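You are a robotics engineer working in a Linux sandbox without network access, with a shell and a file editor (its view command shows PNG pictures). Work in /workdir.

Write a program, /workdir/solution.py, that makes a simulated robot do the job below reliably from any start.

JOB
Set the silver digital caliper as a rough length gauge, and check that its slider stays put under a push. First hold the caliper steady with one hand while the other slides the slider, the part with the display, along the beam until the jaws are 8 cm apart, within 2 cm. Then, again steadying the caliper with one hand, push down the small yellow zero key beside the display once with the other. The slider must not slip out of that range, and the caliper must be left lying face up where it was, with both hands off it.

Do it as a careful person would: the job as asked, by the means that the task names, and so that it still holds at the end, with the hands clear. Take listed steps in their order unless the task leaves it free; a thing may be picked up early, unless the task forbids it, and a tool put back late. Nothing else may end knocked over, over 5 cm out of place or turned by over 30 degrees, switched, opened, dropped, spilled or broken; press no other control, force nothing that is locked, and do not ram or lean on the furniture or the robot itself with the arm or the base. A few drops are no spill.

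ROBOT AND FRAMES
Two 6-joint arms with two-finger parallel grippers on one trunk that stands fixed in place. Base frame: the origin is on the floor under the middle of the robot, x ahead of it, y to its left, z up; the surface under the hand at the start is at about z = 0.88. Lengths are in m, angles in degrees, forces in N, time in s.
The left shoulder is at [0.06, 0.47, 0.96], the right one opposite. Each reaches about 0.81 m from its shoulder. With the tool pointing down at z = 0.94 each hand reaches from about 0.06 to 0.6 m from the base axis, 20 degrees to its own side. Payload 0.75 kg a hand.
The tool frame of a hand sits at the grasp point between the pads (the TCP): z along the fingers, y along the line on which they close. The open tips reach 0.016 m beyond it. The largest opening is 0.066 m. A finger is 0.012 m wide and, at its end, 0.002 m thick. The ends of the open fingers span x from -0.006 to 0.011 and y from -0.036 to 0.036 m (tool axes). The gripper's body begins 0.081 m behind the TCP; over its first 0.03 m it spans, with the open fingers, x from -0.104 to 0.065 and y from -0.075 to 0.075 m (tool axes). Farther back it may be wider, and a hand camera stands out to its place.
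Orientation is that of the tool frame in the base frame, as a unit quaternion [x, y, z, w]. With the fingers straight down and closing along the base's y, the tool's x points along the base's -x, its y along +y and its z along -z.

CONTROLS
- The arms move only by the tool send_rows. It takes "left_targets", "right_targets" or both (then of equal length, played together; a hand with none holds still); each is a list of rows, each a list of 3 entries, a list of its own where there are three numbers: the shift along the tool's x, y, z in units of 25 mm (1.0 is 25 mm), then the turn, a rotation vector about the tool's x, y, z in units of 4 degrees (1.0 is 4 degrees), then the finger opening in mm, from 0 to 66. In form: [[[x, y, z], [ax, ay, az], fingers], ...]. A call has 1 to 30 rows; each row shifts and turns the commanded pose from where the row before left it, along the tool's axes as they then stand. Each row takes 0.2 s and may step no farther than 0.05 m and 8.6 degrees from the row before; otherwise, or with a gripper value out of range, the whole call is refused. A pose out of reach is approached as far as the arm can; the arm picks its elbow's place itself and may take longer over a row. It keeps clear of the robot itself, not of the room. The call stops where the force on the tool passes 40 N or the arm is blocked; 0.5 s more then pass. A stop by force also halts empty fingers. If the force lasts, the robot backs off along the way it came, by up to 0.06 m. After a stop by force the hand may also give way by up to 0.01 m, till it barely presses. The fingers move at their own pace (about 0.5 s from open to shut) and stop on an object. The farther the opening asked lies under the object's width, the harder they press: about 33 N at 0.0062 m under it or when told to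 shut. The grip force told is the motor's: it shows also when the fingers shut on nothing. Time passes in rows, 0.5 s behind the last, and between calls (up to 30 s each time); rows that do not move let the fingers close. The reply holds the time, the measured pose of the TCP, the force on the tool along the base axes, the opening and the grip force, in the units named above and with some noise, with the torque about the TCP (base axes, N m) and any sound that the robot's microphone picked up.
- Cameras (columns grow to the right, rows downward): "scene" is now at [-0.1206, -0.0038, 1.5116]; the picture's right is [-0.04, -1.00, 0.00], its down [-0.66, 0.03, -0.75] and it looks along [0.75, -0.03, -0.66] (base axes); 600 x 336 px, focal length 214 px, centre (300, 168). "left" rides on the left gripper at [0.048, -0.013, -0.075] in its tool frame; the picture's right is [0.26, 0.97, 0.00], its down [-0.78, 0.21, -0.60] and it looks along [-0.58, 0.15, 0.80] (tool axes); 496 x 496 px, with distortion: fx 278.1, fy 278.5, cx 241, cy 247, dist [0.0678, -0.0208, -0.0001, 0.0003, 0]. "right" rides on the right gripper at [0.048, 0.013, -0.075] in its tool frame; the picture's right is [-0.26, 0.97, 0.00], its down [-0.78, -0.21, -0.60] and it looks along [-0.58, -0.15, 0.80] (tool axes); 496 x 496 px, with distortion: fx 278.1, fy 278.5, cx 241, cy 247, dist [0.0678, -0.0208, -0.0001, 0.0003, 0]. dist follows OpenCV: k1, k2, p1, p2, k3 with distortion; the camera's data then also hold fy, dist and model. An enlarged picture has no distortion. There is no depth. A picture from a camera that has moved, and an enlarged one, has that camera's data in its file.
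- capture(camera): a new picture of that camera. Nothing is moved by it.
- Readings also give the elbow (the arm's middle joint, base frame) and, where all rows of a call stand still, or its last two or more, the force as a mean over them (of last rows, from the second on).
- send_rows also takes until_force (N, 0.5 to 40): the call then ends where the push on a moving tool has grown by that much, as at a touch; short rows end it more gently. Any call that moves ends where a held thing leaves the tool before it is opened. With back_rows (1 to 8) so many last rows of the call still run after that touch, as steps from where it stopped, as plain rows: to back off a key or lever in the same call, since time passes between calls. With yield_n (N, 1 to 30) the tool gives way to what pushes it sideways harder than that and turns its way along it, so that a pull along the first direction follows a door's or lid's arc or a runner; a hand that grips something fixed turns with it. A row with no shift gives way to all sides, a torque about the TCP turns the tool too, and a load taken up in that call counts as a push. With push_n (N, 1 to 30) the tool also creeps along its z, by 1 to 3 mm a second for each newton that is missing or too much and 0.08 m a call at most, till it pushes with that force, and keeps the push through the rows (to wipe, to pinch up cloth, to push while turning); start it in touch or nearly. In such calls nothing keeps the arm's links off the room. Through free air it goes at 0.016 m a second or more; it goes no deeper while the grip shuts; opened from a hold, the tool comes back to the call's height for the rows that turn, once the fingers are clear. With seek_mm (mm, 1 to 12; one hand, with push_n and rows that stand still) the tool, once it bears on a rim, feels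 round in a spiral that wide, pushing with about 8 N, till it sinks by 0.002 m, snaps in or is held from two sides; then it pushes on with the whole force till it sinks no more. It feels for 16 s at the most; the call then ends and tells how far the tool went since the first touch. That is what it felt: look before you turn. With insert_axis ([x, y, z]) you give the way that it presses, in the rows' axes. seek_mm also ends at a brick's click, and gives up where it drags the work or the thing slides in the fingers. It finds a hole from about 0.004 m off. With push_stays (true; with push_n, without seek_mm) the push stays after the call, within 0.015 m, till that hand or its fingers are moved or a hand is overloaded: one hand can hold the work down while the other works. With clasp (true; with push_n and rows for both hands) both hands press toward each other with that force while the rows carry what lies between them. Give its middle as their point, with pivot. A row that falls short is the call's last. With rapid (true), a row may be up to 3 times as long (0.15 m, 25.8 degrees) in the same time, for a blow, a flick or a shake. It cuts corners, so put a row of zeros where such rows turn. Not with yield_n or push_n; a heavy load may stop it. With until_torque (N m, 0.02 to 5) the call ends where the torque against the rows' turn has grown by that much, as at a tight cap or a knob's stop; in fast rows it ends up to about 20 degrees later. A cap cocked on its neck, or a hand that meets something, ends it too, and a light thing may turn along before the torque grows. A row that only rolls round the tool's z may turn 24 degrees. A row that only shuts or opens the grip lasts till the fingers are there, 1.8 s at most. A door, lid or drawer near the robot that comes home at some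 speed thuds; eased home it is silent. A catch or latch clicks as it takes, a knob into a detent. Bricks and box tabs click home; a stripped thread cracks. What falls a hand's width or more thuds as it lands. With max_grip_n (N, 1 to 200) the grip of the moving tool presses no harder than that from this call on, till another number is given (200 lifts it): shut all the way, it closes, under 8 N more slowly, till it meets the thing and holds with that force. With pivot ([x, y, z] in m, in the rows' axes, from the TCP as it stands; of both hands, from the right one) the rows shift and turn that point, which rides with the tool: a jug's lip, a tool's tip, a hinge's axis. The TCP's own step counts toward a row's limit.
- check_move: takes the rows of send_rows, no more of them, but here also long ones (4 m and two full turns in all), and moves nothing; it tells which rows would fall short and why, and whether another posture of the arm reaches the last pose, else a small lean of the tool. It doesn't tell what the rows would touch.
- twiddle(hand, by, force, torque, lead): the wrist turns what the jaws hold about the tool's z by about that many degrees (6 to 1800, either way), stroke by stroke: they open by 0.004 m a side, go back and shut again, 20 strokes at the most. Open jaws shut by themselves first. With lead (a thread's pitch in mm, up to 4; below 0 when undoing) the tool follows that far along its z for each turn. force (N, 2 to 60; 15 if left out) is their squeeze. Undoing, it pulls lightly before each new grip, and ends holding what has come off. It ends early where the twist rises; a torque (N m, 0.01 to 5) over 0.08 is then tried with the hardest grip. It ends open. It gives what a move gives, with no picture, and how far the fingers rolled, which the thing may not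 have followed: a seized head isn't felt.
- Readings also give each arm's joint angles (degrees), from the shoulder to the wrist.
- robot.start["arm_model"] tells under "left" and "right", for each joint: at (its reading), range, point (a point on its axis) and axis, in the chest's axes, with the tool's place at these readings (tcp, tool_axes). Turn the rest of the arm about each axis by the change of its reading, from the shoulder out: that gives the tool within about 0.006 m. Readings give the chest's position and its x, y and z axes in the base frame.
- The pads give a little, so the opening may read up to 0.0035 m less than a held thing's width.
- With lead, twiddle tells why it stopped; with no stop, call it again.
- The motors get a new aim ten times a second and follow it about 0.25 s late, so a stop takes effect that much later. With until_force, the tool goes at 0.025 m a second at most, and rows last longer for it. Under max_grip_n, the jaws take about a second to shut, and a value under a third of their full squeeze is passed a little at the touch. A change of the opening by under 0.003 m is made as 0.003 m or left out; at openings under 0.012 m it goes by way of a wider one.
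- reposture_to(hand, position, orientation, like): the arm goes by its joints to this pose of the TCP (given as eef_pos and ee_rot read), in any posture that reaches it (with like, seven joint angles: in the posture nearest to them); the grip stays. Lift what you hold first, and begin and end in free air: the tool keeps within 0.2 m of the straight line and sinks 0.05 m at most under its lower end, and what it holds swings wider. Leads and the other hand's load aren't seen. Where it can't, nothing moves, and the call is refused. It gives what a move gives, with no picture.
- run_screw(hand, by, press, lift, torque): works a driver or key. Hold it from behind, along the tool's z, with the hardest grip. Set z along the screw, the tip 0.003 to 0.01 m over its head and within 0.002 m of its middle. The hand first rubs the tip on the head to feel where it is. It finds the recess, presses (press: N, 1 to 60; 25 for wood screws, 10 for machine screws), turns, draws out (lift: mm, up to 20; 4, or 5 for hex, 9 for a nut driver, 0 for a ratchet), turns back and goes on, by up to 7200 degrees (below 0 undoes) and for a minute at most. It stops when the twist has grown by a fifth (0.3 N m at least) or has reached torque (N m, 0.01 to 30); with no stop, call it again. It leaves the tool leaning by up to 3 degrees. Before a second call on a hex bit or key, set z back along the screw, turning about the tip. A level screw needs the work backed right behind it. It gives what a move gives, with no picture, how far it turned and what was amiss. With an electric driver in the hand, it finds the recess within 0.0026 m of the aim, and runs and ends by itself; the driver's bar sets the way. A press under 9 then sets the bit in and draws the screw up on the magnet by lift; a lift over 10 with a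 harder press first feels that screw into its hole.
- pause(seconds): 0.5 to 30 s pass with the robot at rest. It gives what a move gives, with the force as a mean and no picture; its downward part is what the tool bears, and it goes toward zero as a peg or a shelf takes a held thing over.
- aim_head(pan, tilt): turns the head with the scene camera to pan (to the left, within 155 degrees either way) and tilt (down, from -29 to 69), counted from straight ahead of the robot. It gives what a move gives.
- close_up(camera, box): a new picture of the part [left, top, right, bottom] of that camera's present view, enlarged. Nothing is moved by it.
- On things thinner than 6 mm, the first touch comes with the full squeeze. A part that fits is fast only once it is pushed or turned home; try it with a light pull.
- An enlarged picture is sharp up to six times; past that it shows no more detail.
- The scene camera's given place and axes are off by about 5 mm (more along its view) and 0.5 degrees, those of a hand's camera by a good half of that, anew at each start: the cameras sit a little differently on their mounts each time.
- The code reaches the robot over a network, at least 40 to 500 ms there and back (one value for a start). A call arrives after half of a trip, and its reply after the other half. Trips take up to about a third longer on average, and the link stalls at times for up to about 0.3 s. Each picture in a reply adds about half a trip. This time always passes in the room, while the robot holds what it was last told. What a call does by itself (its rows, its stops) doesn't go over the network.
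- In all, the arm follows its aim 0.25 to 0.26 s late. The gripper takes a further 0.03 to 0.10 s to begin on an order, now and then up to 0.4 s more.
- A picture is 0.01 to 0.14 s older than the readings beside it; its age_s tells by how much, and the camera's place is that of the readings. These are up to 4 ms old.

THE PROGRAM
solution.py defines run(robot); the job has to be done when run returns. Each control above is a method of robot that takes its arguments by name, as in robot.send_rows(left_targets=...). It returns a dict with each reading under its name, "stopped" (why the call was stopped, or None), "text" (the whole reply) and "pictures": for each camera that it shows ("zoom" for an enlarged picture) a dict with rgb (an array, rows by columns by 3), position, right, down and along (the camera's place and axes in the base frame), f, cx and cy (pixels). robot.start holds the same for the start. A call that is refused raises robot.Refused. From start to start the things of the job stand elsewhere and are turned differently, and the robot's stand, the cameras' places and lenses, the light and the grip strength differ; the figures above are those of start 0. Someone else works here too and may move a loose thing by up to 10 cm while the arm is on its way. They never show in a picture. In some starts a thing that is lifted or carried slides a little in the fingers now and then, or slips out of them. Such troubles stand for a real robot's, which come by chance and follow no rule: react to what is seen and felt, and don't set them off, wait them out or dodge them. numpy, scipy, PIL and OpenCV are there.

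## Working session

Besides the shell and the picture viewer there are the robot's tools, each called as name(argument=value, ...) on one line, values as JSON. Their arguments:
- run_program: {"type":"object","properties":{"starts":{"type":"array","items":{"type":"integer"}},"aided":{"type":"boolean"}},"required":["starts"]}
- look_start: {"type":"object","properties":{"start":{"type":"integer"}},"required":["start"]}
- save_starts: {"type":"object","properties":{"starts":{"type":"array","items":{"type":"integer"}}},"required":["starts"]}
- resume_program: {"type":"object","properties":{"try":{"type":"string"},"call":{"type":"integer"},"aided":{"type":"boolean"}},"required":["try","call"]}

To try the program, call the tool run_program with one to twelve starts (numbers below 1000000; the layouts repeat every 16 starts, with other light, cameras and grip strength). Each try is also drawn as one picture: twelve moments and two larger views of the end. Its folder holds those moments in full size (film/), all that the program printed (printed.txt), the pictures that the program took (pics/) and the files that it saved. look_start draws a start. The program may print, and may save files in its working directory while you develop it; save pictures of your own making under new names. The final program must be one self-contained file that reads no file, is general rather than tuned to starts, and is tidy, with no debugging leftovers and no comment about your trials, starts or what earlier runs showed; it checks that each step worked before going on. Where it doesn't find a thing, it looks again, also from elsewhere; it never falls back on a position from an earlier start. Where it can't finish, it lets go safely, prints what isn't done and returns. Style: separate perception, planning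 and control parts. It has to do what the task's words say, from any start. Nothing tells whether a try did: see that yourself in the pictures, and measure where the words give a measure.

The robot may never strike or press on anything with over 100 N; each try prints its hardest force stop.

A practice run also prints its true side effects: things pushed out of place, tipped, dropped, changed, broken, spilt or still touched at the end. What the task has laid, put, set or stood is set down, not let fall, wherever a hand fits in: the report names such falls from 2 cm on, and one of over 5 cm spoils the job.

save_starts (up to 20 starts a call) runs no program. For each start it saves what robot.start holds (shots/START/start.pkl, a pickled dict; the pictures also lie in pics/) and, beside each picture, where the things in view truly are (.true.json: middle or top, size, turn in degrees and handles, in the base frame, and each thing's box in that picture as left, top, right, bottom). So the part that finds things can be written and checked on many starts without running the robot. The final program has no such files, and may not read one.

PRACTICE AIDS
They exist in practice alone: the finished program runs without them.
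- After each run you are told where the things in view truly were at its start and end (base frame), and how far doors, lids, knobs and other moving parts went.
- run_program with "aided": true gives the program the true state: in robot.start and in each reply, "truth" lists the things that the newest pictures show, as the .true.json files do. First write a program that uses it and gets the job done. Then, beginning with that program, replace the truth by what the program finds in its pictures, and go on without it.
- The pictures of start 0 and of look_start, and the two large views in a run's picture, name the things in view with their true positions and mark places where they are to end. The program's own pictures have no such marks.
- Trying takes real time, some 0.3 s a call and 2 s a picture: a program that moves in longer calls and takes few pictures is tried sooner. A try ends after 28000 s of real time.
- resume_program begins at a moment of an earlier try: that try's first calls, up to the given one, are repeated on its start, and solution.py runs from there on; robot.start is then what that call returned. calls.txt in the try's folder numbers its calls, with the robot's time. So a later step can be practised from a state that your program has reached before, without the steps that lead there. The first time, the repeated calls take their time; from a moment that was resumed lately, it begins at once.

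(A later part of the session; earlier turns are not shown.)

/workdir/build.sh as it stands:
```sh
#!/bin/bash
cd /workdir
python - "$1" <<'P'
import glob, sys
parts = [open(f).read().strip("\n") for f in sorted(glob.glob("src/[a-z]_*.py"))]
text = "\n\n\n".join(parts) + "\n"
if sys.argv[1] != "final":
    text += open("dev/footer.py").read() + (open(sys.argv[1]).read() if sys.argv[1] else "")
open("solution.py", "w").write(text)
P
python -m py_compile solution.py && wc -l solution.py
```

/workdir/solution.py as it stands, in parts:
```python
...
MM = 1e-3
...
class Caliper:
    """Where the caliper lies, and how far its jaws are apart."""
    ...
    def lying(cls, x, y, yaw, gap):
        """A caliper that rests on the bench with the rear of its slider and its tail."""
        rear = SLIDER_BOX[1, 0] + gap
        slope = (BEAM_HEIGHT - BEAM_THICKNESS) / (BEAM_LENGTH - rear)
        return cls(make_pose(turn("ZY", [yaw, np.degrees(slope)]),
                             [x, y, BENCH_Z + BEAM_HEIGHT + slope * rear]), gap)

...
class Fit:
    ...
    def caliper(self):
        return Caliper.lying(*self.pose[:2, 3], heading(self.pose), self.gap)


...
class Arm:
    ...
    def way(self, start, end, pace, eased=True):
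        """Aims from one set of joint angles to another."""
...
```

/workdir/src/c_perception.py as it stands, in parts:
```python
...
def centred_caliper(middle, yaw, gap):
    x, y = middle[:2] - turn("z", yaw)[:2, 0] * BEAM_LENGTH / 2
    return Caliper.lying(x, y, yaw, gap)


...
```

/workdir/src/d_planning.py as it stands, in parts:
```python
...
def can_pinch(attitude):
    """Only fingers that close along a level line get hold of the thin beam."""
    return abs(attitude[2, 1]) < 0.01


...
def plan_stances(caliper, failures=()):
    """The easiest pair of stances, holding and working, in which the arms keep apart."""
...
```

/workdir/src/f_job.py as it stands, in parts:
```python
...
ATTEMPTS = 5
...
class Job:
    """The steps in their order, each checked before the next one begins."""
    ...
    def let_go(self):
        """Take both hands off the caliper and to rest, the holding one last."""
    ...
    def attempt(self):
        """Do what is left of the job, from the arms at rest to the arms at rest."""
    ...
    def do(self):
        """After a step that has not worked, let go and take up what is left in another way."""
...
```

run_program(starts=[2000,2001,2002,2003,2004,2005,2006,2007])

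```text
start 2000: the program ran to its end; ended at 126 s after 68 calls; force stops 0; side effects: none; picture: runs/033_start2000/film.png
truly, at the start (base frame, m): digital caliper middle [0.429, 0.016, 0.884], turned -91.0 degrees; caliper slider middle [0.441, 0.093, 0.889], slid to -0.0 (shut 0.0, open 0.15); caliper zero key middle [0.432, 0.09, 0.896], slid to -0.0 (shut 0.0, open 0.001); caliper power key middle [0.432, 0.11, 0.897], slid to -0.0 (shut 0.0, open 0.001); steel block middle [0.595, 0.21, 0.89], turned -90.0 degrees; aluminium block middle [0.59, 0.295, 0.895], turned -90.0 degrees
truly, at the end (base frame, m): digital caliper middle [0.43, 0.015, 0.885], turned -91.0 degrees; caliper slider middle [0.441, 0.013, 0.888], slid to 0.0784 (shut 0.0, open 0.15); caliper zero key middle [0.431, 0.01, 0.896], slid to -0.0 (shut 0.0, open 0.001); aluminium block middle [0.59, 0.295, 0.895], turned -90.0 degrees; caliper power key middle [0.432, 0.03, 0.896], slid to -0.0 (shut 0.0, open 0.001); steel block middle [0.595, 0.21, 0.89], turned -90.0 degrees; vise knob middle [0.62, 0.409, 0.913], turned to -0.0 degrees (shut 0.0, open 360.0); caliper lock screw middle [0.461, 0.021, 0.885], turned to 0.0 degrees (shut 0.0, open 180.0); flange nut middle [0.639, -0.25, 0.89], turned 77.0 degrees; short clamp bolt middle [0.642, -0.234, 0.891], turned 77.0 degrees
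truly, parts that move: caliper slider slides from 0 (shut) to 150 (open) mm: -0 at the start, -0 to 78.4 on the way, 78.4 at the end; caliper zero key slides from 0 (shut) to 1 (open) mm: -0 at the start, -0 to 1 on the way, -0 at the end; caliper power key slides from 0 (shut) to 1 (open) mm: -0 at the start, -0 to -0 on the way, -0 at the end; vise knob turns from 0 (shut) to 360 (open) degrees: -0 at the start, -0 to -0 on the way, -0 at the end; short bolt's clamp plate slides from 0 (shut) to 66 (open) mm: 11 at the start, 11 to 11 on the way, 11 at the end; grinder switch turns from -12 (shut) to 12 (open) degrees: -12 at the start, -12 to -12 on the way, -12 at the end; pink grinding wheel turns from 0 (shut) to 360 (open) degrees: -0 at the start, -0 to -0 on the way, -0 at the end; caliper lock screw turns from 0 (shut) to 180 (open) degrees: 0 at the start, 0 to 0 on the way, 0 at the end
Done: the zero key is pressed, and the gap stays 78 mm.

start 2001: the program ran to its end; ended at 118 s after 68 calls; force stops 0; side effects: none; picture: runs/033_start2001/film.png
truly, at the start (base frame, m): digital caliper middle [0.367, -0.063, 0.884], turned -95.0 degrees; caliper slider middle [0.384, 0.012, 0.889], slid to -0.0 (shut 0.0, open 0.15); caliper zero key middle [0.375, 0.01, 0.896], slid to -0.0 (shut 0.0, open 0.001); caliper power key middle [0.377, 0.03, 0.897], slid to -0.0 (shut 0.0, open 0.001); steel block middle [0.595, 0.16, 0.89], turned -90.0 degrees; aluminium block middle [0.59, 0.245, 0.895], turned -90.0 degrees
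truly, at the end (base frame, m): digital caliper middle [0.366, -0.064, 0.885], turned -96.0 degrees; caliper slider middle [0.376, -0.068, 0.888], slid to 0.0805 (shut 0.0, open 0.15); caliper zero key middle [0.367, -0.07, 0.896], slid to -0.0 (shut 0.0, open 0.001); caliper power key middle [0.369, -0.05, 0.896], slid to -0.0 (shut 0.0, open 0.001); caliper lock screw middle [0.398, -0.063, 0.885], turned to 0.0 degrees (shut 0.0, open 180.0); aluminium block middle [0.59, 0.245, 0.895], turned -90.0 degrees; vise knob middle [0.62, 0.36, 0.913], turned to -0.0 degrees (shut 0.0, open 360.0); steel block middle [0.595, 0.16, 0.89], turned -90.0 degrees; flange nut middle [0.639, -0.3, 0.89], turned 77.0 degrees; short clamp bolt middle [0.642, -0.284, 0.891], turned 77.0 degrees
truly, parts that move: caliper slider slides from 0 (shut) to 150 (open) mm: -0 at the start, -0 to 80.5 on the way, 80.5 at the end; caliper zero key slides from 0 (shut) to 1 (open) mm: -0 at the start, -0 to 1 on the way, -0 at the end; caliper power key slides from 0 (shut) to 1 (open) mm: -0 at the start, -0 to -0 on the way, -0 at the end; vise knob turns from 0 (shut) to 360 (open) degrees: -0 at the start, -0 to -0 on the way, -0 at the end; vise jaw slides from -40 (shut) to 44 (open) mm: -0 at the start, -0 to -0 on the way, -0 at the end; short bolt's clamp plate slides from 0 (shut) to 66 (open) mm: 11 at the start, 11 to 11 on the way, 11 at the end; grinder switch turns from -12 (shut) to 12 (open) degrees: -12 at the start, -12 to -12 on the way, -12 at the end; pink grinding wheel turns from 0 (shut) to 360 (open) degrees: -0 at the start, -0 to -0 on the way, -0 at the end
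Done: the zero key is pressed, and the gap stays 80 mm.

start 2002: the program ran to its end; ended at 118 s after 68 calls; force stops 0; side effects: none; picture: runs/033_start2002/film.png
truly, at the start (base frame, m): digital caliper middle [0.417, 0.014, 0.884], turned -138.0 degrees; caliper slider middle [0.481, 0.058, 0.889], slid to -0.0 (shut 0.0, open 0.15); steel block middle [0.595, 0.26, 0.89], turned -90.0 degrees; short clamp bolt middle [0.642, -0.184, 0.891], turned 77.0 degrees; flange nut middle [0.639, -0.2, 0.89], turned 77.0 degrees
truly, at the end (base frame, m): digital caliper middle [0.417, 0.016, 0.885], turned -138.0 degrees; caliper slider middle [0.424, 0.009, 0.888], slid to 0.0764 (shut 0.0, open 0.15); caliper zero key middle [0.416, 0.013, 0.896], slid to -0.0 (shut 0.0, open 0.001); aluminium block middle [0.59, 0.345, 0.895], turned -90.0 degrees; caliper power key middle [0.431, 0.027, 0.896], slid to -0.0 (shut 0.0, open 0.001); steel block middle [0.595, 0.26, 0.89], turned -90.0 degrees; caliper lock screw middle [0.444, -0.002, 0.885], turned to 0.0 degrees (shut 0.0, open 180.0); vise knob middle [0.62, 0.46, 0.913], turned to -0.0 degrees (shut 0.0, open 360.0)
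truly, parts that move: caliper slider slides from 0 (shut) to 150 (open) mm: -0 at the start, -0 to 76.4 on the way, 76.4 at the end; vise knob turns from 0 (shut) to 360 (open) degrees: -0 at the start, -0 to -0 on the way, -0 at the end; caliper zero key slides from 0 (shut) to 1 (open) mm: -0 at the start, -0 to 1 on the way, -0 at the end; caliper power key slides from 0 (shut) to 1 (open) mm: -0 at the start, -0 to -0 on the way, -0 at the end; caliper lock screw turns from 0 (shut) to 180 (open) degrees: 0 at the start, 0 to 0 on the way, 0 at the end; short bolt's clamp plate slides from 0 (shut) to 66 (open) mm: 11 at the start, 11 to 11 on the way, 11 at the end; grinder switch turns from -12 (shut) to 12 (open) degrees: -12 at the start, -12 to -12 on the way, -12 at the end; pink grinding wheel turns from 0 (shut) to 360 (open) degrees: -0 at the start, -0 to -0 on the way, -0 at the end
Done: the zero key is pressed, and the gap stays 76 mm.

start 2003: the program ran to its end; ended at 143 s after 68 calls; force stops 0; side effects: none; picture: runs/033_start2003/film.png
truly, at the start (base frame, m): digital caliper middle [0.391, -0.106, 0.884], turned -22.0 degrees; caliper slider middle [0.323, -0.068, 0.889], slid to -0.0 (shut 0.0, open 0.15); caliper zero key middle [0.323, -0.078, 0.896], slid to -0.0 (shut 0.0, open 0.001); caliper power key middle [0.304, -0.07, 0.897], slid to -0.0 (shut 0.0, open 0.001); caliper lock screw middle [0.323, -0.046, 0.886], turned to 0.0 degrees (shut 0.0, open 180.0); flange nut middle [0.639, -0.3, 0.89], turned 77.0 degrees; short clamp bolt middle [0.642, -0.284, 0.891], turned 77.0 degrees; steel block middle [0.595, 0.16, 0.89], turned -90.0 degrees; short bolt's clamp plate middle [0.659, -0.269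, 0.892], slid to 0.011 (shut 0.0, open 0.066); aluminium block middle [0.59, 0.245, 0.895], turned -90.0 degrees
truly, at the end (base frame, m): digital caliper middle [0.393, -0.104, 0.885], turned -23.0 degrees; caliper slider middle [0.402, -0.096, 0.888], slid to 0.0824 (shut 0.0, open 0.15); caliper zero key middle [0.402, -0.106, 0.896], slid to -0.0 (shut 0.0, open 0.001); caliper power key middle [0.383, -0.098, 0.896], slid to -0.0 (shut 0.0, open 0.001); caliper lock screw middle [0.403, -0.074, 0.885], turned to 0.0 degrees (shut 0.0, open 180.0); aluminium block middle [0.59, 0.245, 0.895], turned -90.0 degrees; vise knob middle [0.62, 0.359, 0.913], turned to -0.0 degrees (shut 0.0, open 360.0); steel block middle [0.595, 0.16, 0.89], turned -90.0 degrees; flange nut middle [0.639, -0.3, 0.89], turned 77.0 degrees; short clamp bolt middle [0.642, -0.284, 0.891], turned 77.0 degrees
truly, parts that move: caliper slider slides from 0 (shut) to 150 (open) mm: -0 at the start, -0 to 82.5 on the way, 82.4 at the end; caliper zero key slides from 0 (shut) to 1 (open) mm: -0 at the start, -0 to 1 on the way, -0 at the end; caliper power key slides from 0 (shut) to 1 (open) mm: -0 at the start, -0 to -0 on the way, -0 at the end; caliper lock screw turns from 0 (shut) to 180 (open) degrees: 0 at the start, 0 to 0 on the way, 0 at the end; short bolt's clamp plate slides from 0 (shut) to 66 (open) mm: 11 at the start, 11 to 11 on the way, 11 at the end; vise knob turns from 0 (shut) to 360 (open) degrees: -0 at the start, -0 to -0 on the way, -0 at the end; vise jaw slides from -40 (shut) to 44 (open) mm: -0 at the start, -0 to -0 on the way, -0 at the end; grinder switch turns from -12 (shut) to 12 (open) degrees: -12 at the start, -12 to -12 on the way, -12 at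 the end
Done: the zero key is pressed, and the gap stays 83 mm.

start 2004: the program ran to its end; ended at 119 s after 70 calls; force stops 0; side effects: none; picture: runs/033_start2004/film.png
truly, at the start (base frame, m): digital caliper middle [0.408, 0.042, 0.884], turned -107.0 degrees; caliper slider middle [0.44, 0.113, 0.889], slid to -0.0 (shut 0.0, open 0.15); steel block middle [0.595, 0.26, 0.89], turned -90.0 degrees; aluminium block middle [0.59, 0.345, 0.895], turned -90.0 degrees; short clamp bolt middle [0.642, -0.184, 0.891], turned 77.0 degrees; flange nut middle [0.639, -0.2, 0.89], turned 77.0 degrees; short bolt's clamp plate middle [0.66, -0.168, 0.892], slid to 0.011 (shut 0.0, open 0.066)
truly, at the end (base frame, m): digital caliper middle [0.41, 0.042, 0.885], turned -111.0 degrees; caliper slider middle [0.418, 0.034, 0.888], slid to 0.0814 (shut 0.0, open 0.15); caliper zero key middle [0.408, 0.035, 0.896], slid to -0.0 (shut 0.0, open 0.001); caliper power key middle [0.416, 0.053, 0.896], slid to -0.0 (shut 0.0, open 0.001); aluminium block middle [0.59, 0.345, 0.895], turned -90.0 degrees; steel block middle [0.595, 0.26, 0.89], turned -90.0 degrees; caliper lock screw middle [0.44, 0.034, 0.885], turned to 0.0 degrees (shut 0.0, open 180.0); vise knob middle [0.62, 0.46, 0.913], turned to -0.0 degrees (shut 0.0, open 360.0)
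truly, parts that move: caliper slider slides from 0 (shut) to 150 (open) mm: -0 at the start, -0 to 81.4 on the way, 81.4 at the end; short bolt's clamp plate slides from 0 (shut) to 66 (open) mm: 11 at the start, 11 to 11 on the way, 11 at the end; vise knob turns from 0 (shut) to 360 (open) degrees: -0 at the start, -0 to -0 on the way, -0 at the end; caliper zero key slides from 0 (shut) to 1 (open) mm: -0 at the start, -0 to 1 on the way, -0 at the end; caliper power key slides from 0 (shut) to 1 (open) mm: -0 at the start, -0 to -0 on the way, -0 at the end; grinder switch turns from -12 (shut) to 12 (open) degrees: -12 at the start, -12 to -12 on the way, -12 at the end; pink grinding wheel turns from 0 (shut) to 360 (open) degrees: -0 at the start, -0 to -0 on the way, -0 at the end; long bolt's clamp plate slides from 0 (shut) to 76 (open) mm: 31.5 at the start, 31.5 to 31.5 on the way, 31.5 at the end
Done: the zero key is pressed, and the gap stays 81 mm.

start 2005: the program ran to its end; ended at 118 s after 68 calls; force stops 0; side effects: none; picture: runs/033_start2005/film.png
truly, at the start (base frame, m): digital caliper middle [0.363, -0.08, 0.884], turned -63.0 degrees; caliper slider middle [0.337, -0.007, 0.889], slid to -0.0 (shut 0.0, open 0.15); caliper zero key middle [0.33, -0.014, 0.896], slid to -0.0 (shut 0.0, open 0.001); caliper power key middle [0.321, 0.004, 0.897], slid to -0.0 (shut 0.0, open 0.001); caliper lock screw middle [0.352, 0.01, 0.886], turned to 0.0 degrees (shut 0.0, open 180.0); steel block middle [0.545, 0.26, 0.89], turned -90.0 degrees; flange nut middle [0.589, -0.2, 0.89], turned 77.0 degrees; short clamp bolt middle [0.592, -0.184, 0.891], turned 77.0 degrees; grinder switch middle [0.636, 0.075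, 0.905], turned to -12.0 degrees (shut -12.0, open 12.0); short bolt's clamp plate middle [0.61, -0.169, 0.892], slid to 0.011 (shut 0.0, open 0.066)
truly, at the end (base frame, m): digital caliper middle [0.364, -0.081, 0.885], turned -63.0 degrees; caliper slider middle [0.374, -0.078, 0.888], slid to 0.0789 (shut 0.0, open 0.15); caliper zero key middle [0.368, -0.085, 0.896], slid to -0.0 (shut 0.0, open 0.001); caliper power key middle [0.358, -0.067, 0.896], slid to -0.0 (shut 0.0, open 0.001); aluminium block middle [0.54, 0.345, 0.895], turned -90.0 degrees; caliper lock screw middle [0.389, -0.062, 0.885], turned to 0.0 degrees (shut 0.0, open 180.0); steel block middle [0.545, 0.26, 0.89], turned -90.0 degrees; nylon offcut middle [0.581, -0.258, 0.881], turned -65.0 degrees; vise knob middle [0.57, 0.459, 0.913], turned to -0.0 degrees (shut 0.0, open 360.0); flange nut middle [0.589, -0.2, 0.89], turned 77.0 degrees; front handwheel grip middle [0.554, -0.558, 0.934], turned to 0.0 degrees (shut 0.0, open 360.0); short clamp bolt middle [0.592, -0.184, 0.891], turned 77.0 degrees; brass block middle [0.63, 0.355, 0.892], turned -90.0 degrees; short bolt's clamp plate middle [0.61, -0.169, 0.892], slid to 0.011 (shut 0.0, open 0.066)
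truly, parts that move: caliper slider slides from 0 (shut) to 150 (open) mm: -0 at the start, -0 to 78.9 on the way, 78.9 at the end; caliper zero key slides from 0 (shut) to 1 (open) mm: -0 at the start, -0 to 1 on the way, -0 at the end; caliper power key slides from 0 (shut) to 1 (open) mm: -0 at the start, -0 to -0 on the way, -0 at the end; caliper lock screw turns from 0 (shut) to 180 (open) degrees: 0 at the start, 0 to 0 on the way, 0 at the end; grinder switch turns from -12 (shut) to 12 (open) degrees: -12 at the start, -12 to -12 on the way, -12 at the end; short bolt's clamp plate slides from 0 (shut) to 66 (open) mm: 11 at the start, 11 to 11 on the way, 11 at the end; vise knob turns from 0 (shut) to 360 (open) degrees: -0 at the start, -0 to -0 on the way, -0 at the end; front handwheel grip turns from 0 (shut) to 360 (open) degrees: 0 at the start, 0 to 0 on the way, 0 at the end
Done: the zero key is pressed, and the gap stays 79 mm.

start 2006: the program ran to its end; ended at 114 s after 69 calls; force stops 0; side effects: none; picture: runs/033_start2006/film.png
truly, at the start (base frame, m): digital caliper middle [0.408, -0.088, 0.884], turned -45.0 degrees; caliper slider middle [0.361, -0.026, 0.889], slid to -0.0 (shut 0.0, open 0.15); caliper zero key middle [0.356, -0.035, 0.896], slid to -0.0 (shut 0.0, open 0.001); caliper power key middle [0.342, -0.021, 0.897], slid to -0.0 (shut 0.0, open 0.001); caliper lock screw middle [0.369, -0.006, 0.886], turned to 0.0 degrees (shut 0.0, open 180.0); steel block middle [0.595, 0.16, 0.89], turned -90.0 degrees; aluminium block middle [0.59, 0.245, 0.895], turned -90.0 degrees; short clamp bolt middle [0.642, -0.284, 0.891], turned 77.0 degrees; flange nut middle [0.639, -0.3, 0.89],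 turned 77.0 degrees; short bolt's clamp plate middle [0.659, -0.269, 0.892], slid to 0.011 (shut 0.0, open 0.066)
truly, at the end (base frame, m): digital caliper middle [0.41, -0.088, 0.885], turned -45.0 degrees; caliper slider middle [0.417, -0.081, 0.888], slid to 0.0767 (shut 0.0, open 0.15); caliper zero key middle [0.412, -0.089, 0.896], slid to -0.0 (shut 0.0, open 0.001); caliper power key middle [0.398, -0.075, 0.896], slid to -0.0 (shut 0.0, open 0.001); caliper lock screw middle [0.426, -0.061, 0.885], turned to 0.0 degrees (shut 0.0, open 180.0); aluminium block middle [0.59, 0.245, 0.895], turned -90.0 degrees; vise knob middle [0.62, 0.359, 0.913], turned to -0.0 degrees (shut 0.0, open 360.0); steel block middle [0.595, 0.16, 0.89], turned -90.0 degrees; flange nut middle [0.639, -0.3, 0.89], turned 77.0 degrees; short clamp bolt middle [0.642, -0.284, 0.891], turned 77.0 degrees
truly, parts that move: caliper slider slides from 0 (shut) to 150 (open) mm: -0 at the start, -0 to 76.7 on the way, 76.7 at the end; caliper zero key slides from 0 (shut) to 1 (open) mm: -0 at the start, -0 to 1 on the way, -0 at the end; caliper power key slides from 0 (shut) to 1 (open) mm: -0 at the start, -0 to -0 on the way, -0 at the end; caliper lock screw turns from 0 (shut) to 180 (open) degrees: 0 at the start, 0 to 0 on the way, 0 at the end; short bolt's clamp plate slides from 0 (shut) to 66 (open) mm: 11 at the start, 11 to 11 on the way, 11 at the end; vise knob turns from 0 (shut) to 360 (open) degrees: -0 at the start, -0 to -0 on the way, -0 at the end; vise jaw slides from -40 (shut) to 44 (open) mm: -0 at the start, -0 to -0 on the way, -0 at the end; grinder switch turns from -12 (shut) to 12 (open) degrees: -12 at the start, -12 to -12 on the way, -12 at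 the end
Done: the zero key is pressed, and the gap stays 77 mm.

start 2007: the program ran to its end; ended at 124 s after 70 calls; force stops 0; side effects: none; picture: runs/033_start2007/film.png
truly, at the start (base frame, m): digital caliper middle [0.337, -0.088, 0.884], turned -117.0 degrees; caliper slider middle [0.382, -0.024, 0.889], slid to -0.0 (shut 0.0, open 0.15); caliper zero key middle [0.372, -0.023, 0.896], slid to -0.0 (shut 0.0, open 0.001); caliper power key middle [0.381, -0.005, 0.897], slid to -0.0 (shut 0.0, open 0.001); caliper lock screw middle [0.404, -0.026, 0.886], turned to 0.0 degrees (shut 0.0, open 180.0); short clamp bolt middle [0.592, -0.234, 0.891], turned 77.0 degrees; flange nut middle [0.589, -0.25, 0.89], turned 77.0 degrees; short bolt's clamp plate middle [0.61, -0.219, 0.892], slid to 0.011 (shut 0.0, open 0.066); steel block middle [0.545, 0.21, 0.89], turned -90.0 degrees; aluminium block middle [0.54, 0.295, 0.895], turned -90.0 degrees; grinder switch middle [0.636, 0.025, 0.905], turned to -12.0 degrees (shut -12.0, open 12.0); small plastic bag middle [0.656, -0.109, 0.883]; large brass washer middle [0.671, -0.156, 0.881], turned -90.0 degrees; small brass washer middle [0.672, -0.157, 0.883], turned -90.0 degrees
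truly, at the end (base frame, m): digital caliper middle [0.342, -0.089, 0.885], turned -119.0 degrees; caliper slider middle [0.349, -0.099, 0.888], slid to 0.0819 (shut 0.0, open 0.15); caliper zero key middle [0.34, -0.097, 0.896], slid to -0.0 (shut 0.0, open 0.001); caliper lock screw middle [0.371, -0.102, 0.885], turned to 0.0 degrees (shut 0.0, open 180.0); caliper power key middle [0.349, -0.079, 0.896], slid to -0.0 (shut 0.0, open 0.001); aluminium block middle [0.54, 0.295, 0.895], turned -90.0 degrees; steel block middle [0.545, 0.21, 0.89], turned -90.0 degrees; vise knob middle [0.57, 0.409, 0.913], turned to -0.0 degrees (shut 0.0, open 360.0); flange nut middle [0.589, -0.25, 0.89], turned 77.0 degrees; short clamp bolt middle [0.592, -0.234, 0.891], turned 77.0 degrees; short bolt's clamp plate middle [0.61, -0.219, 0.892], slid to 0.011 (shut 0.0, open 0.066); brass block middle [0.63, 0.305, 0.892], turned -90.0 degrees; vise jaw middle [0.57, 0.539, 0.913], slid to -0.0 (shut -0.04, open 0.044)
truly, parts that move: caliper slider slides from 0 (shut) to 150 (open) mm: -0 at the start, -0 to 82 on the way, 81.9 at the end; caliper zero key slides from 0 (shut) to 1 (open) mm: -0 at the start, -0 to 1 on the way, -0 at the end; caliper power key slides from 0 (shut) to 1 (open) mm: -0 at the start, -0 to -0 on the way, -0 at the end; caliper lock screw turns from 0 (shut) to 180 (open) degrees: 0 at the start, 0 to 0 on the way, 0 at the end; short bolt's clamp plate slides from 0 (shut) to 66 (open) mm: 11 at the start, 11 to 11 on the way, 11 at the end; grinder switch turns from -12 (shut) to 12 (open) degrees: -12 at the start, -12 to -12 on the way, -12 at the end; vise knob turns from 0 (shut) to 360 (open) degrees: -0 at the start, -0 to -0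 on the way, -0 at the end; vise jaw slides from -40 (shut) to 44 (open) mm: -0 at the start, -0 to -0 on the way, -0 at the end
Done: the zero key is pressed, and the gap stays 82 mm.
```

```bash
cd /workdir && ls runs/033_start2000; tail -n 22 runs/033_start2000/calls.txt | cut -c1-200; grep -il click -r runs/033_start2000 | head
```

```text
calls.txt
film
film.png
pics
printed.txt
solution.py
47 77.0 s send_rows
48 78.9 s send_rows
49 79.0 s capture
50 84.6 s send_rows
51 84.8 s capture
52 87.1 s send_rows
53 89.2 s send_rows
54 89.4 s capture
55 91.3 s send_rows
56 92.6 s send_rows
57 94.2 s send_rows
58 96.8 s send_rows
59 98.6 s send_rows
60 98.8 s capture
61 105.8 s send_rows
62 110.5 s send_rows
63 112.2 s send_rows
64 116.5 s send_rows
65 122.8 s send_rows
66 124.0 s aim_head
67 124.2 s capture
68 125.4 s close_up
runs/033_start2000/solution.py
```

run_program(starts=[2008,2009,2010,2011,2012,2013,2014,2015])

```text
start 2008: the program ran to its end; ended at 112 s after 68 calls; force stops 0; side effects: none; picture: runs/034_start2008/film.png
truly, at the start (base frame, m): digital caliper middle [0.407, 0.002, 0.884], turned -79.0 degrees; caliper slider middle [0.403, 0.079, 0.889], slid to -0.0 (shut 0.0, open 0.15); caliper zero key middle [0.394, 0.074, 0.896], slid to -0.0 (shut 0.0, open 0.001); caliper power key middle [0.391, 0.094, 0.897], slid to -0.0 (shut 0.0, open 0.001); steel block middle [0.545, 0.16, 0.89], turned -90.0 degrees; aluminium block middle [0.54, 0.245, 0.895], turned -90.0 degrees; grinder switch middle [0.636, -0.025, 0.905], turned to -12.0 degrees (shut -12.0, open 12.0); short clamp bolt middle [0.592, -0.284, 0.891], turned 77.0 degrees
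truly, at the end (base frame, m): digital caliper middle [0.413, 0.003, 0.885], turned -81.0 degrees; caliper slider middle [0.424, 0.003, 0.888], slid to 0.0787 (shut 0.0, open 0.15); caliper zero key middle [0.415, -0.002, 0.896], slid to -0.0 (shut 0.0, open 0.001); aluminium block middle [0.54, 0.245, 0.895], turned -90.0 degrees; vise knob middle [0.57, 0.36, 0.913], turned to -0.0 degrees (shut 0.0, open 360.0); steel block middle [0.545, 0.16, 0.89], turned -90.0 degrees; caliper power key middle [0.412, 0.018, 0.896], slid to -0.0 (shut 0.0, open 0.001); flange nut middle [0.589, -0.3, 0.89], turned 77.0 degrees; short clamp bolt middle [0.592, -0.284, 0.891], turned 77.0 degrees; vise jaw middle [0.57, 0.49, 0.913], slid to -0.0 (shut -0.04, open 0.044); short bolt's clamp plate middle [0.61, -0.268, 0.892], slid to 0.011 (shut 0.0, open 0.066); caliper lock screw middle [0.443, 0.014, 0.885], turned to 0.0 degrees (shut 0.0, open 180.0); drill vise middle [0.57, 0.49, 0.903], turned -90.0 degrees; brass block middle [0.63, 0.255, 0.892], turned -90.0 degrees
truly, parts that move: caliper slider slides from 0 (shut) to 150 (open) mm: -0 at the start, -0 to 78.7 on the way, 78.7 at the end; caliper zero key slides from 0 (shut) to 1 (open) mm: -0 at the start, -0 to 1 on the way, -0 at the end; caliper power key slides from 0 (shut) to 1 (open) mm: -0 at the start, -0 to -0 on the way, -0 at the end; grinder switch turns from -12 (shut) to 12 (open) degrees: -12 at the start, -12 to -12 on the way, -12 at the end; vise knob turns from 0 (shut) to 360 (open) degrees: -0 at the start, -0 to -0 on the way, -0 at the end; vise jaw slides from -40 (shut) to 44 (open) mm: -0 at the start, -0 to -0 on the way, -0 at the end; short bolt's clamp plate slides from 0 (shut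) to 66 (open) mm: 11 at the start, 11 to 11 on the way, 11 at the end; pink grinding wheel turns from 0 (shut) to 360 (open) degrees: -0 at the start, -0 to -0 on the way, -0 at the end
Done: the zero key is pressed, and the gap stays 79 mm.

start 2009: the program ran to its end; ended at 139 s after 68 calls; force stops 0; side effects: none; picture: runs/034_start2009/film.png
truly, at the start (base frame, m): digital caliper middle [0.359, -0.079, 0.884], turned -74.0 degrees; caliper slider middle [0.349, -0.002, 0.889], slid to -0.0 (shut 0.0, open 0.15); caliper zero key middle [0.341, -0.008, 0.896], slid to -0.0 (shut 0.0, open 0.001); caliper power key middle [0.335, 0.011, 0.897], slid to -0.0 (shut 0.0, open 0.001); caliper lock screw middle [0.366, 0.011, 0.886], turned to 0.0 degrees (shut 0.0, open 180.0); flange nut middle [0.639, -0.2, 0.89], turned 77.0 degrees; short clamp bolt middle [0.642, -0.184, 0.891], turned 77.0 degrees; short bolt's clamp plate middle [0.66, -0.169, 0.892], slid to 0.011 (shut 0.0, open 0.066); steel block middle [0.595, 0.26, 0.89], turned -90.0 degrees
truly, at the end (base frame, m): digital caliper middle [0.358, -0.08, 0.885], turned -74.0 degrees; caliper slider middle [0.369, -0.081, 0.888], slid to 0.0812 (shut 0.0, open 0.15); caliper zero key middle [0.361, -0.086, 0.896], slid to -0.0 (shut 0.0, open 0.001); caliper power key middle [0.355, -0.067, 0.896], slid to -0.0 (shut 0.0, open 0.001); caliper lock screw middle [0.387, -0.067, 0.885], turned to 0.0 degrees (shut 0.0, open 180.0); aluminium block middle [0.59, 0.345, 0.895], turned -90.0 degrees; steel block middle [0.595, 0.26, 0.89], turned -90.0 degrees; vise knob middle [0.62, 0.459, 0.913], turned to -0.0 degrees (shut 0.0, open 360.0)
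truly, parts that move: caliper slider slides from 0 (shut) to 150 (open) mm: -0 at the start, -0 to 81.2 on the way, 81.2 at the end; caliper zero key slides from 0 (shut) to 1 (open) mm: -0 at the start, -0 to 1 on the way, -0 at the end; caliper power key slides from 0 (shut) to 1 (open) mm: -0 at the start, -0 to -0 on the way, -0 at the end; caliper lock screw turns from 0 (shut) to 180 (open) degrees: 0 at the start, 0 to 0 on the way, 0 at the end; short bolt's clamp plate slides from 0 (shut) to 66 (open) mm: 11 at the start, 11 to 11 on the way, 11 at the end; vise knob turns from 0 (shut) to 360 (open) degrees: -0 at the start, -0 to -0 on the way, -0 at the end; long bolt's clamp plate slides from 0 (shut) to 76 (open) mm: 31.5 at the start, 31.5 to 31.5 on the way, 31.5 at the end; grinder switch turns from -12 (shut) to 12 (open) degrees: -12 at the start, -12 to -12 on the way, -12 at the end
Done: the zero key is pressed, and the gap stays 81 mm.

start 2010: the program ran to its end; ended at 117 s after 68 calls; force stops 0; side effects: none; picture: runs/034_start2010/film.png
truly, at the start (base frame, m): digital caliper middle [0.415, -0.027, 0.884], turned -88.0 degrees; caliper slider middle [0.422, 0.051, 0.889], slid to -0.0 (shut 0.0, open 0.15); caliper zero key middle [0.413, 0.047, 0.896], slid to -0.0 (shut 0.0, open 0.001); caliper power key middle [0.412, 0.067, 0.897], slid to -0.0 (shut 0.0, open 0.001); steel block middle [0.595, 0.26, 0.89], turned -90.0 degrees; flange nut middle [0.639, -0.2, 0.89], turned 77.0 degrees; short clamp bolt middle [0.642, -0.184, 0.891], turned 77.0 degrees
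truly, at the end (base frame, m): digital caliper middle [0.414, -0.028, 0.885], turned -88.0 degrees; caliper slider middle [0.425, -0.028, 0.888], slid to 0.0771 (shut 0.0, open 0.15); caliper zero key middle [0.416, -0.031, 0.896], slid to -0.0 (shut 0.0, open 0.001); aluminium block middle [0.59, 0.345, 0.895], turned -90.0 degrees; caliper power key middle [0.415, -0.011, 0.896], slid to -0.0 (shut 0.0, open 0.001); steel block middle [0.595, 0.26, 0.89], turned -90.0 degrees; caliper lock screw middle [0.445, -0.019, 0.885], turned to 0.0 degrees (shut 0.0, open 180.0); vise knob middle [0.62, 0.459, 0.913], turned to -0.0 degrees (shut 0.0, open 360.0); flange nut middle [0.639, -0.2, 0.89], turned 77.0 degrees
truly, parts that move: caliper slider slides from 0 (shut) to 150 (open) mm: -0 at the start, -0 to 77.1 on the way, 77.1 at the end; caliper zero key slides from 0 (shut) to 1 (open) mm: -0 at the start, -0 to 1 on the way, -0 at the end; caliper power key slides from 0 (shut) to 1 (open) mm: -0 at the start, -0 to -0 on the way, -0 at the end; vise knob turns from 0 (shut) to 360 (open) degrees: -0 at the start, -0 to -0 on the way, -0 at the end; short bolt's clamp plate slides from 0 (shut) to 66 (open) mm: 11 at the start, 11 to 11 on the way, 11 at the end; grinder switch turns from -12 (shut) to 12 (open) degrees: -12 at the start, -12 to -12 on the way, -12 at the end; long bolt's clamp plate slides from 0 (shut) to 76 (open) mm: 31.5 at the start, 31.5 to 31.5 on the way, 31.5 at the end; pink grinding wheel turns from 0 (shut) to 360 (open) degrees: -0 at the start, -0 to -0 on the way, -0 at the end
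Done: the zero key is pressed, and the gap stays 77 mm.

start 2011: the program ran to its end; ended at 121 s after 69 calls; force stops 0; side effects: none; picture: runs/034_start2011/film.png
truly, at the start (base frame, m): digital caliper middle [0.383, -0.128, 0.884], turned -65.0 degrees; caliper slider middle [0.36, -0.054, 0.889], slid to -0.0 (shut 0.0, open 0.15); caliper zero key middle [0.353, -0.06, 0.896], slid to -0.0 (shut 0.0, open 0.001); caliper power key middle [0.344, -0.042, 0.897], slid to -0.0 (shut 0.0, open 0.001); steel block middle [0.595, 0.16, 0.89], turned -90.0 degrees; aluminium block middle [0.59, 0.245, 0.895], turned -90.0 degrees; short clamp bolt middle [0.642, -0.284, 0.891], turned 77.0 degrees; flange nut middle [0.639, -0.3, 0.89], turned 77.0 degrees; short bolt's clamp plate middle [0.66, -0.268, 0.892], slid to 0.011 (shut 0.0, open 0.066)
truly, at the end (base frame, m): digital caliper middle [0.387, -0.129, 0.885], turned -66.0 degrees; caliper slider middle [0.397, -0.127, 0.888], slid to 0.0788 (shut 0.0, open 0.15); caliper zero key middle [0.39, -0.133, 0.896], slid to -0.0 (shut 0.0, open 0.001); caliper power key middle [0.382, -0.115, 0.896], slid to -0.0 (shut 0.0, open 0.001); caliper lock screw middle [0.413, -0.111, 0.885], turned to 0.0 degrees (shut 0.0, open 180.0); aluminium block middle [0.59, 0.245, 0.895], turned -90.0 degrees; vise knob middle [0.62, 0.36, 0.913], turned to -0.0 degrees (shut 0.0, open 360.0); steel block middle [0.595, 0.16, 0.89], turned -90.0 degrees; flange nut middle [0.639, -0.3, 0.89], turned 77.0 degrees
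truly, parts that move: caliper slider slides from 0 (shut) to 150 (open) mm: -0 at the start, -0 to 78.8 on the way, 78.8 at the end; caliper zero key slides from 0 (shut) to 1 (open) mm: -0 at the start, -0 to 1 on the way, -0 at the end; caliper power key slides from 0 (shut) to 1 (open) mm: -0 at the start, -0 to -0 on the way, -0 at the end; short bolt's clamp plate slides from 0 (shut) to 66 (open) mm: 11 at the start, 11 to 11 on the way, 11 at the end; vise knob turns from 0 (shut) to 360 (open) degrees: -0 at the start, -0 to -0 on the way, -0 at the end; vise jaw slides from -40 (shut) to 44 (open) mm: -0 at the start, -0 to -0 on the way, -0 at the end; caliper lock screw turns from 0 (shut) to 180 (open) degrees: 0 at the start, 0 to 0 on the way, 0 at the end; grinder switch turns from -12 (shut) to 12 (open) degrees: -12 at the start, -12 to -12 on the way, -12 at the end
Done: the zero key is pressed, and the gap stays 79 mm.

start 2012: the program ran to its end; ended at 147 s after 68 calls; force stops 0; side effects: none; picture: runs/034_start2012/film.png
truly, at the start (base frame, m): digital caliper middle [0.478, -0.07, 0.884], turned -100.0 degrees; caliper slider middle [0.502, 0.004, 0.889], slid to -0.0 (shut 0.0, open 0.15); caliper zero key middle [0.492, 0.003, 0.896], slid to -0.0 (shut 0.0, open 0.001); caliper power key middle [0.496, 0.023, 0.897], slid to -0.0 (shut 0.0, open 0.001); steel block middle [0.595, 0.26, 0.89], turned -90.0 degrees
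truly, at the end (base frame, m): digital caliper middle [0.477, -0.068, 0.885], turned -100.0 degrees; caliper slider middle [0.487, -0.074, 0.888], slid to 0.0815 (shut 0.0, open 0.15); caliper zero key middle [0.477, -0.076, 0.896], slid to -0.0 (shut 0.0, open 0.001); aluminium block middle [0.59, 0.345, 0.895], turned -90.0 degrees; caliper power key middle [0.48, -0.056, 0.896], slid to -0.0 (shut 0.0, open 0.001); steel block middle [0.595, 0.26, 0.89], turned -90.0 degrees; caliper lock screw middle [0.508, -0.07, 0.885], turned to 0.0 degrees (shut 0.0, open 180.0); nylon offcut middle [0.631, -0.258, 0.881], turned -65.0 degrees; vise knob middle [0.62, 0.459, 0.913], turned to -0.0 degrees (shut 0.0, open 360.0)
truly, parts that move: caliper slider slides from 0 (shut) to 150 (open) mm: -0 at the start, -0 to 81.5 on the way, 81.5 at the end; caliper zero key slides from 0 (shut) to 1 (open) mm: -0 at the start, -0 to 1 on the way, -0 at the end; caliper power key slides from 0 (shut) to 1 (open) mm: -0 at the start, -0 to -0 on the way, -0 at the end; vise knob turns from 0 (shut) to 360 (open) degrees: -0 at the start, -0 to -0 on the way, -0 at the end; short bolt's clamp plate slides from 0 (shut) to 66 (open) mm: 11 at the start, 11 to 11 on the way, 11 at the end; long bolt's clamp plate slides from 0 (shut) to 76 (open) mm: 31.5 at the start, 31.5 to 31.5 on the way, 31.5 at the end; pink grinding wheel turns from 0 (shut) to 360 (open) degrees: -0 at the start, -0 to -0 on the way, -0 at the end; grinder switch turns from -12 (shut) to 12 (open) degrees: -12 at the start, -12 to -12 on the way, -12 at the end
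Done: the zero key is pressed, and the gap stays 81 mm.

start 2013: the program ran to its end; ended at 119 s after 69 calls; force stops 0; side effects: none; picture: runs/034_start2013/film.png
truly, at the start (base frame, m): digital caliper middle [0.321, 0.047, 0.884], turned -159.0 degrees; caliper slider middle [0.397, 0.065, 0.889], slid to -0.0 (shut 0.0, open 0.15); aluminium block middle [0.54, 0.245, 0.895], turned -90.0 degrees; steel block middle [0.545, 0.16, 0.89], turned -90.0 degrees; vise knob middle [0.57, 0.359, 0.913], turned to -0.0 degrees (shut 0.0, open 360.0); grinder switch middle [0.636, -0.025, 0.905], turned to -12.0 degrees (shut -12.0, open 12.0); brass block middle [0.63, 0.255, 0.892], turned -90.0 degrees; short clamp bolt middle [0.592, -0.284, 0.891], turned 77.0 degrees; small plastic bag middle [0.656, -0.159, 0.883]; short bolt's clamp plate middle [0.609, -0.269, 0.892], slid to 0.011 (shut 0.0, open 0.066)
truly, at the end (base frame, m): digital caliper middle [0.323, 0.046, 0.885], turned -160.0 degrees; caliper slider middle [0.325, 0.035, 0.888], slid to 0.0791 (shut 0.0, open 0.15); caliper zero key middle [0.319, 0.043, 0.896], slid to -0.0 (shut 0.0, open 0.001); caliper power key middle [0.338, 0.05, 0.896], slid to -0.0 (shut 0.0, open 0.001); aluminium block middle [0.54, 0.245, 0.895], turned -90.0 degrees; vise knob middle [0.57, 0.359, 0.913], turned to -0.0 degrees (shut 0.0, open 360.0); caliper lock screw middle [0.34, 0.019, 0.885], turned to 0.0 degrees (shut 0.0, open 180.0); flange nut middle [0.589, -0.3, 0.89], turned 77.0 degrees; steel block middle [0.545, 0.16, 0.89], turned -90.0 degrees; short clamp bolt middle [0.592, -0.284, 0.891], turned 77.0 degrees; short bolt's clamp plate middle [0.609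, -0.269, 0.892], slid to 0.011 (shut 0.0, open 0.066); drill vise middle [0.57, 0.49, 0.903], turned -90.0 degrees; brass block middle [0.63, 0.255, 0.892], turned -90.0 degrees
truly, parts that move: caliper slider slides from 0 (shut) to 150 (open) mm: -0 at the start, -0 to 79.1 on the way, 79.1 at the end; vise knob turns from 0 (shut) to 360 (open) degrees: -0 at the start, -0 to -0 on the way, -0 at the end; grinder switch turns from -12 (shut) to 12 (open) degrees: -12 at the start, -12 to -12 on the way, -12 at the end; short bolt's clamp plate slides from 0 (shut) to 66 (open) mm: 11 at the start, 11 to 11 on the way, 11 at the end; vise jaw slides from -40 (shut) to 44 (open) mm: -0 at the start, -0 to -0 on the way, -0 at the end; caliper zero key slides from 0 (shut) to 1 (open) mm: -0 at the start, -0 to 1 on the way, -0 at the end; caliper power key slides from 0 (shut) to 1 (open) mm: -0 at the start, -0 to -0 on the way, -0 at the end; caliper lock screw turns from 0 (shut) to 180 (open) degrees: 0 at the start, 0 to 0 on the way, 0 at the end
Done: the zero key is pressed, and the gap stays 79 mm.

start 2014: the program ran to its end; ended at 138 s after 70 calls; force stops 0; side effects: none; picture: runs/034_start2014/film.png
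truly, at the start (base frame, m): digital caliper middle [0.427, -0.07, 0.884], turned -124.0 degrees; caliper slider middle [0.479, -0.013, 0.889], slid to -0.0 (shut 0.0, open 0.15); aluminium block middle [0.59, 0.095, 0.895], turned -90.0 degrees; steel block middle [0.595, 0.01, 0.89], turned -90.0 degrees; vise knob middle [0.62, 0.209, 0.913], turned to -0.0 degrees (shut 0.0, open 360.0); grinder switch middle [0.686, -0.175, 0.905], turned to -12.0 degrees (shut -12.0, open 12.0)
truly, at the end (base frame, m): digital caliper middle [0.431, -0.072, 0.885], turned -125.0 degrees; caliper slider middle [0.437, -0.081, 0.888], slid to 0.0804 (shut 0.0, open 0.15); caliper zero key middle [0.428, -0.078, 0.896], slid to -0.0 (shut 0.0, open 0.001); caliper power key middle [0.439, -0.061, 0.896], slid to -0.0 (shut 0.0, open 0.001); caliper lock screw middle [0.459, -0.086, 0.885], turned to 0.0 degrees (shut 0.0, open 180.0); vise jaw middle [0.62, 0.339, 0.913], slid to -0.0 (shut -0.04, open 0.044); drill vise middle [0.62, 0.34, 0.903], turned -90.0 degrees; vise knob middle [0.62, 0.209, 0.913], turned to -0.0 degrees (shut 0.0, open 360.0)
truly, parts that move: caliper slider slides from 0 (shut) to 150 (open) mm: -0 at the start, -0 to 80.4 on the way, 80.4 at the end; vise knob turns from 0 (shut) to 360 (open) degrees: -0 at the start, -0 to -0 on the way, -0 at the end; grinder switch turns from -12 (shut) to 12 (open) degrees: -12 at the start, -12 to -12 on the way, -12 at the end; caliper zero key slides from 0 (shut) to 1 (open) mm: -0 at the start, -0 to 1 on the way, -0 at the end; vise jaw slides from -40 (shut) to 44 (open) mm: -0 at the start, -0 to -0 on the way, -0 at the end; caliper power key slides from 0 (shut) to 1 (open) mm: -0 at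 the start, -0 to -0 on the way, -0 at the end; short bolt's clamp plate slides from 0 (shut) to 66 (open) mm: 11 at the start, 11 to 11 on the way, 11 at the end; pink grinding wheel turns from 0 (shut) to 360 (open) degrees: -0 at the start, -0 to -0 on the way, -0 at the end
Done: the zero key is pressed, and the gap stays 80 mm.

start 2015: the program ran to its end; ended at 142 s after 70 calls; force stops 0; side effects: none; picture: runs/034_start2015/film.png
truly, at the start (base frame, m): digital caliper middle [0.356, 0.089, 0.884], turned -139.0 degrees; caliper slider middle [0.421, 0.131, 0.889], slid to -0.0 (shut 0.0, open 0.15); caliper power key middle [0.428, 0.149, 0.897], slid to -0.0 (shut 0.0, open 0.001); steel block middle [0.595, 0.21, 0.89], turned -90.0 degrees; aluminium block middle [0.59, 0.295, 0.895], turned -90.0 degrees; vise knob middle [0.62, 0.41, 0.913], turned to -0.0 degrees (shut 0.0, open 360.0)
truly, at the end (base frame, m): digital caliper middle [0.35, 0.096, 0.885], turned -139.0 degrees; caliper slider middle [0.353, 0.084, 0.888], slid to 0.0829 (shut 0.0, open 0.15); caliper zero key middle [0.344, 0.089, 0.896], slid to -0.0 (shut 0.0, open 0.001); caliper power key middle [0.36, 0.102, 0.896], slid to -0.0 (shut 0.0, open 0.001); caliper lock screw middle [0.372, 0.073, 0.885], turned to 0.0 degrees (shut 0.0, open 180.0); aluminium block middle [0.59, 0.295, 0.895], turned -90.0 degrees; steel block middle [0.595, 0.21, 0.89], turned -90.0 degrees; vise knob middle [0.62, 0.41, 0.913], turned to -0.0 degrees (shut 0.0, open 360.0); flange nut middle [0.639, -0.25, 0.89], turned 77.0 degrees
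truly, parts that move: caliper slider slides from 0 (shut) to 150 (open) mm: -0 at the start, -0 to 82.9 on the way, 82.9 at the end; caliper power key slides from 0 (shut) to 1 (open) mm: -0 at the start, -0 to -0 on the way, -0 at the end; vise knob turns from 0 (shut) to 360 (open) degrees: -0 at the start, -0 to -0 on the way, -0 at the end; caliper zero key slides from 0 (shut) to 1 (open) mm: -0 at the start, -0 to 1 on the way, -0 at the end; caliper lock screw turns from 0 (shut) to 180 (open) degrees: 0 at the start, 0 to 0 on the way, 0 at the end; short bolt's clamp plate slides from 0 (shut) to 66 (open) mm: 11 at the start, 11 to 11 on the way, 11 at the end; grinder switch turns from -12 (shut) to 12 (open) degrees: -12 at the start, -12 to -12 on the way, -12 at the end; vise jaw slides from -40 (shut) to 44 (open) mm: -0 at the start, -0 to -0 on the way, -0 at the end
Done: the zero key is pressed, and the gap stays 83 mm.
```

```bash
cd /workdir && cat > dev/reachmap.py <<'E'
import sys; sys.path.insert(0,'/workdir')
import numpy as np, solution as S
from multiprocessing import Pool
from itertools import product
def f(a):
    x,y,yaw=a
    try:
        h,w=S.plan_stances(S.centred_caliper(np.array([x,y]),yaw,0.0))
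        return (h.hand[0].upper() if S.can_pinch(h.attitude) else h.hand[0])+f"{min(9,int(h.cost+w.cost))}"
    except S.JobError: return '--'
xs=[.30,.35,.40,.45,.50]; ys=[.12,.06,0,-.06,-.12,-.16]; yaws=[-175,-150,-120,-90,-60,-30,-5]
A=list(product(xs,ys,yaws))
with Pool(8) as p: R=dict(zip(A,p.map(f,A)))
for yaw in yaws:
    print('yaw',yaw, ' | '.join(f'x{x:.2f} '+' '.join(R[x,y,yaw] for y in ys) for x in xs))
E
nproc; time python dev/reachmap.py
```

```text
2
yaw -175 x0.30 R2 R1 R0 R1 R3 l4 | x0.35 R2 R1 R1 R2 l5 l5 | x0.40 r3 R1 R1 R4 -- l8 | x0.45 r4 R2 R4 R7 -- -- | x0.50 r5 R4 R7 -- -- --
yaw -150 x0.30 R0 R0 R0 R1 R1 R2 | x0.35 R0 R0 R0 R1 R2 R3 | x0.40 R0 R0 R1 R2 R3 R5 | x0.45 R1 R1 R1 R3 R6 -- | x0.50 R1 R2 R3 R5 -- --
yaw -120 x0.30 R1 R1 R1 R2 r3 R2 | x0.35 R1 R1 R1 R2 R3 R3 | x0.40 R1 R1 R1 R3 R2 R3 | x0.45 R1 R1 R2 R2 R3 -- | x0.50 R1 R1 R2 R2 R5 --
yaw -90 x0.30 R0 R0 R0 R0 R0 R1 | x0.35 R0 R0 R0 R0 R1 R2 | x0.40 R1 R0 R0 R0 R1 R4 | x0.45 R1 R0 R0 R1 R3 -- | x0.50 R2 R1 R1 R2 R6 --
yaw -60 x0.30 R1 R0 R0 R0 R0 R2 | x0.35 R1 R1 R0 R0 R1 R3 | x0.40 r3 R1 R1 R0 R2 R5 | x0.45 r4 r3 R2 R1 R4 -- | x0.50 r6 r4 r4 r5 -- --
yaw -30 x0.30 r3 r3 R1 R0 R1 R2 | x0.35 r4 r3 R1 R1 R2 R3 | x0.40 r4 r3 r3 R2 R3 R6 | x0.45 l7 r4 r3 r4 R5 -- | x0.50 -- -- r4 r5 -- --
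yaw -5 x0.30 L2 L1 R2 R1 R2 R3 | x0.35 L2 L2 r3 R1 R3 R4 | x0.40 L3 l4 r4 r4 R4 R8 | x0.45 L4 l5 l5 r5 r8 -- | x0.50 l9 l7 -- r7 -- --
real	0m31.696s
user	1m2.501s
sys	0m0.156s
```

```bash
cd /workdir && grep -h "TEXT" runs/*/dev.log 2>/dev/null | grep -i heard | sort | uniq -c | sort -rn | head; grep -n "def do" -A 16 src/f_job.py
```

```text
   1626   TEXT heard: click
    155   TEXT heard: click, click
     32   TEXT heard: click, click, click
     10   TEXT heard: click, click, click, click
267:    def do(self):
268-        """After a step that has not worked, let go and take up what is left in another way."""
269-        for _ in range(ATTEMPTS):
270-            try:
271-                self.attempt()
272-                print(f"Done: the zero key is pressed, and the gap stays {self.caliper.gap / MM:.0f} mm.")
273-                return
274-            except JobError as error:
275-                print(f"Letting go, because {error}.")
276-                self.let_go()
277-        print("Not done:", "the check of the gap after the press." if self.key_pressed else
278-              "pressing the zero key." if self.gap_is_set else "setting the gap and pressing the zero key.")
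279-
280-
281-def run(robot):
282-    Job(robot).do()
```

```bash
cd /workdir && python - <<'E'
def sub(p,a,b):
    s=open(p).read(); assert a in s,(p,a); open(p,'w').write(s.replace(a,b))
sub('src/f_job.py','''    def do(self):
        """After a step that has not worked, let go and take up what is left in another way."""
        for _ in range(ATTEMPTS):
            try:
                self.attempt()
                print(f"Done: the zero key is pressed, and the gap stays {self.caliper.gap / MM:.0f} mm.")
                return
            except JobError as error:
                print(f"Letting go, because {error}.")
                self.let_go()
        print("Not done:", "the check of the gap after the press." if self.key_pressed else
              "pressing the zero key." if self.gap_is_set else "setting the gap and pressing the zero key.")


def run(robot):
    Job(robot).do()
''','''    def finish(self):
        """After a step that has not worked, let go and take up what is left in another way."""
        for _ in range(ATTEMPTS):
            try:
                self.attempt()
                return True
            except JobError as error:
                print(f"Letting go, because {error}.")
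                self.let_go()
        return False

    def report(self, finished):
        if finished and self.body.clicks == 1:
            return f"Done: the zero key has clicked once, and the gap stays {self.caliper.gap / MM:.0f} mm."
        if finished:
            return f"Not as asked: the gap is set, but there were {self.body.clicks} clicks instead of one."
        if self.key_pressed:
            return "Not done: the check of the gap after the press."
        return f"Not done: {'' if self.gap_is_set else 'setting the gap and '}pressing the zero key."


def run(robot):
    job = Job(robot)
    print(job.report(job.finish()))
''')
E
./build.sh final; awk 'length>110' solution.py; md5sum solution.py
python - <<'E'
import sys; sys.path.insert(0,'/workdir')
import solution as S, types
for fin,cl,kp,gap in [(1,1,1,.08),(1,2,1,.08),(0,1,1,.05),(0,0,0,.08),(0,0,0,None)]:
    j=S.Job.__new__(S.Job); j.body=types.SimpleNamespace(clicks=cl); j.key_pressed=kp; j.caliper=None if gap is None else S.Caliper.lying(0,0,0,gap)
    print(j.report(fin))
E
```

```text
1161 solution.py
53347c029cf831bae3fba789b66a50cb  solution.py
Done: the zero key has clicked once, and the gap stays 80 mm.
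Not as asked: the gap is set, but there were 2 clicks instead of one.
Not done: the check of the gap after the press.
Not done: pressing the zero key.
Not done: setting the gap and pressing the zero key.
```

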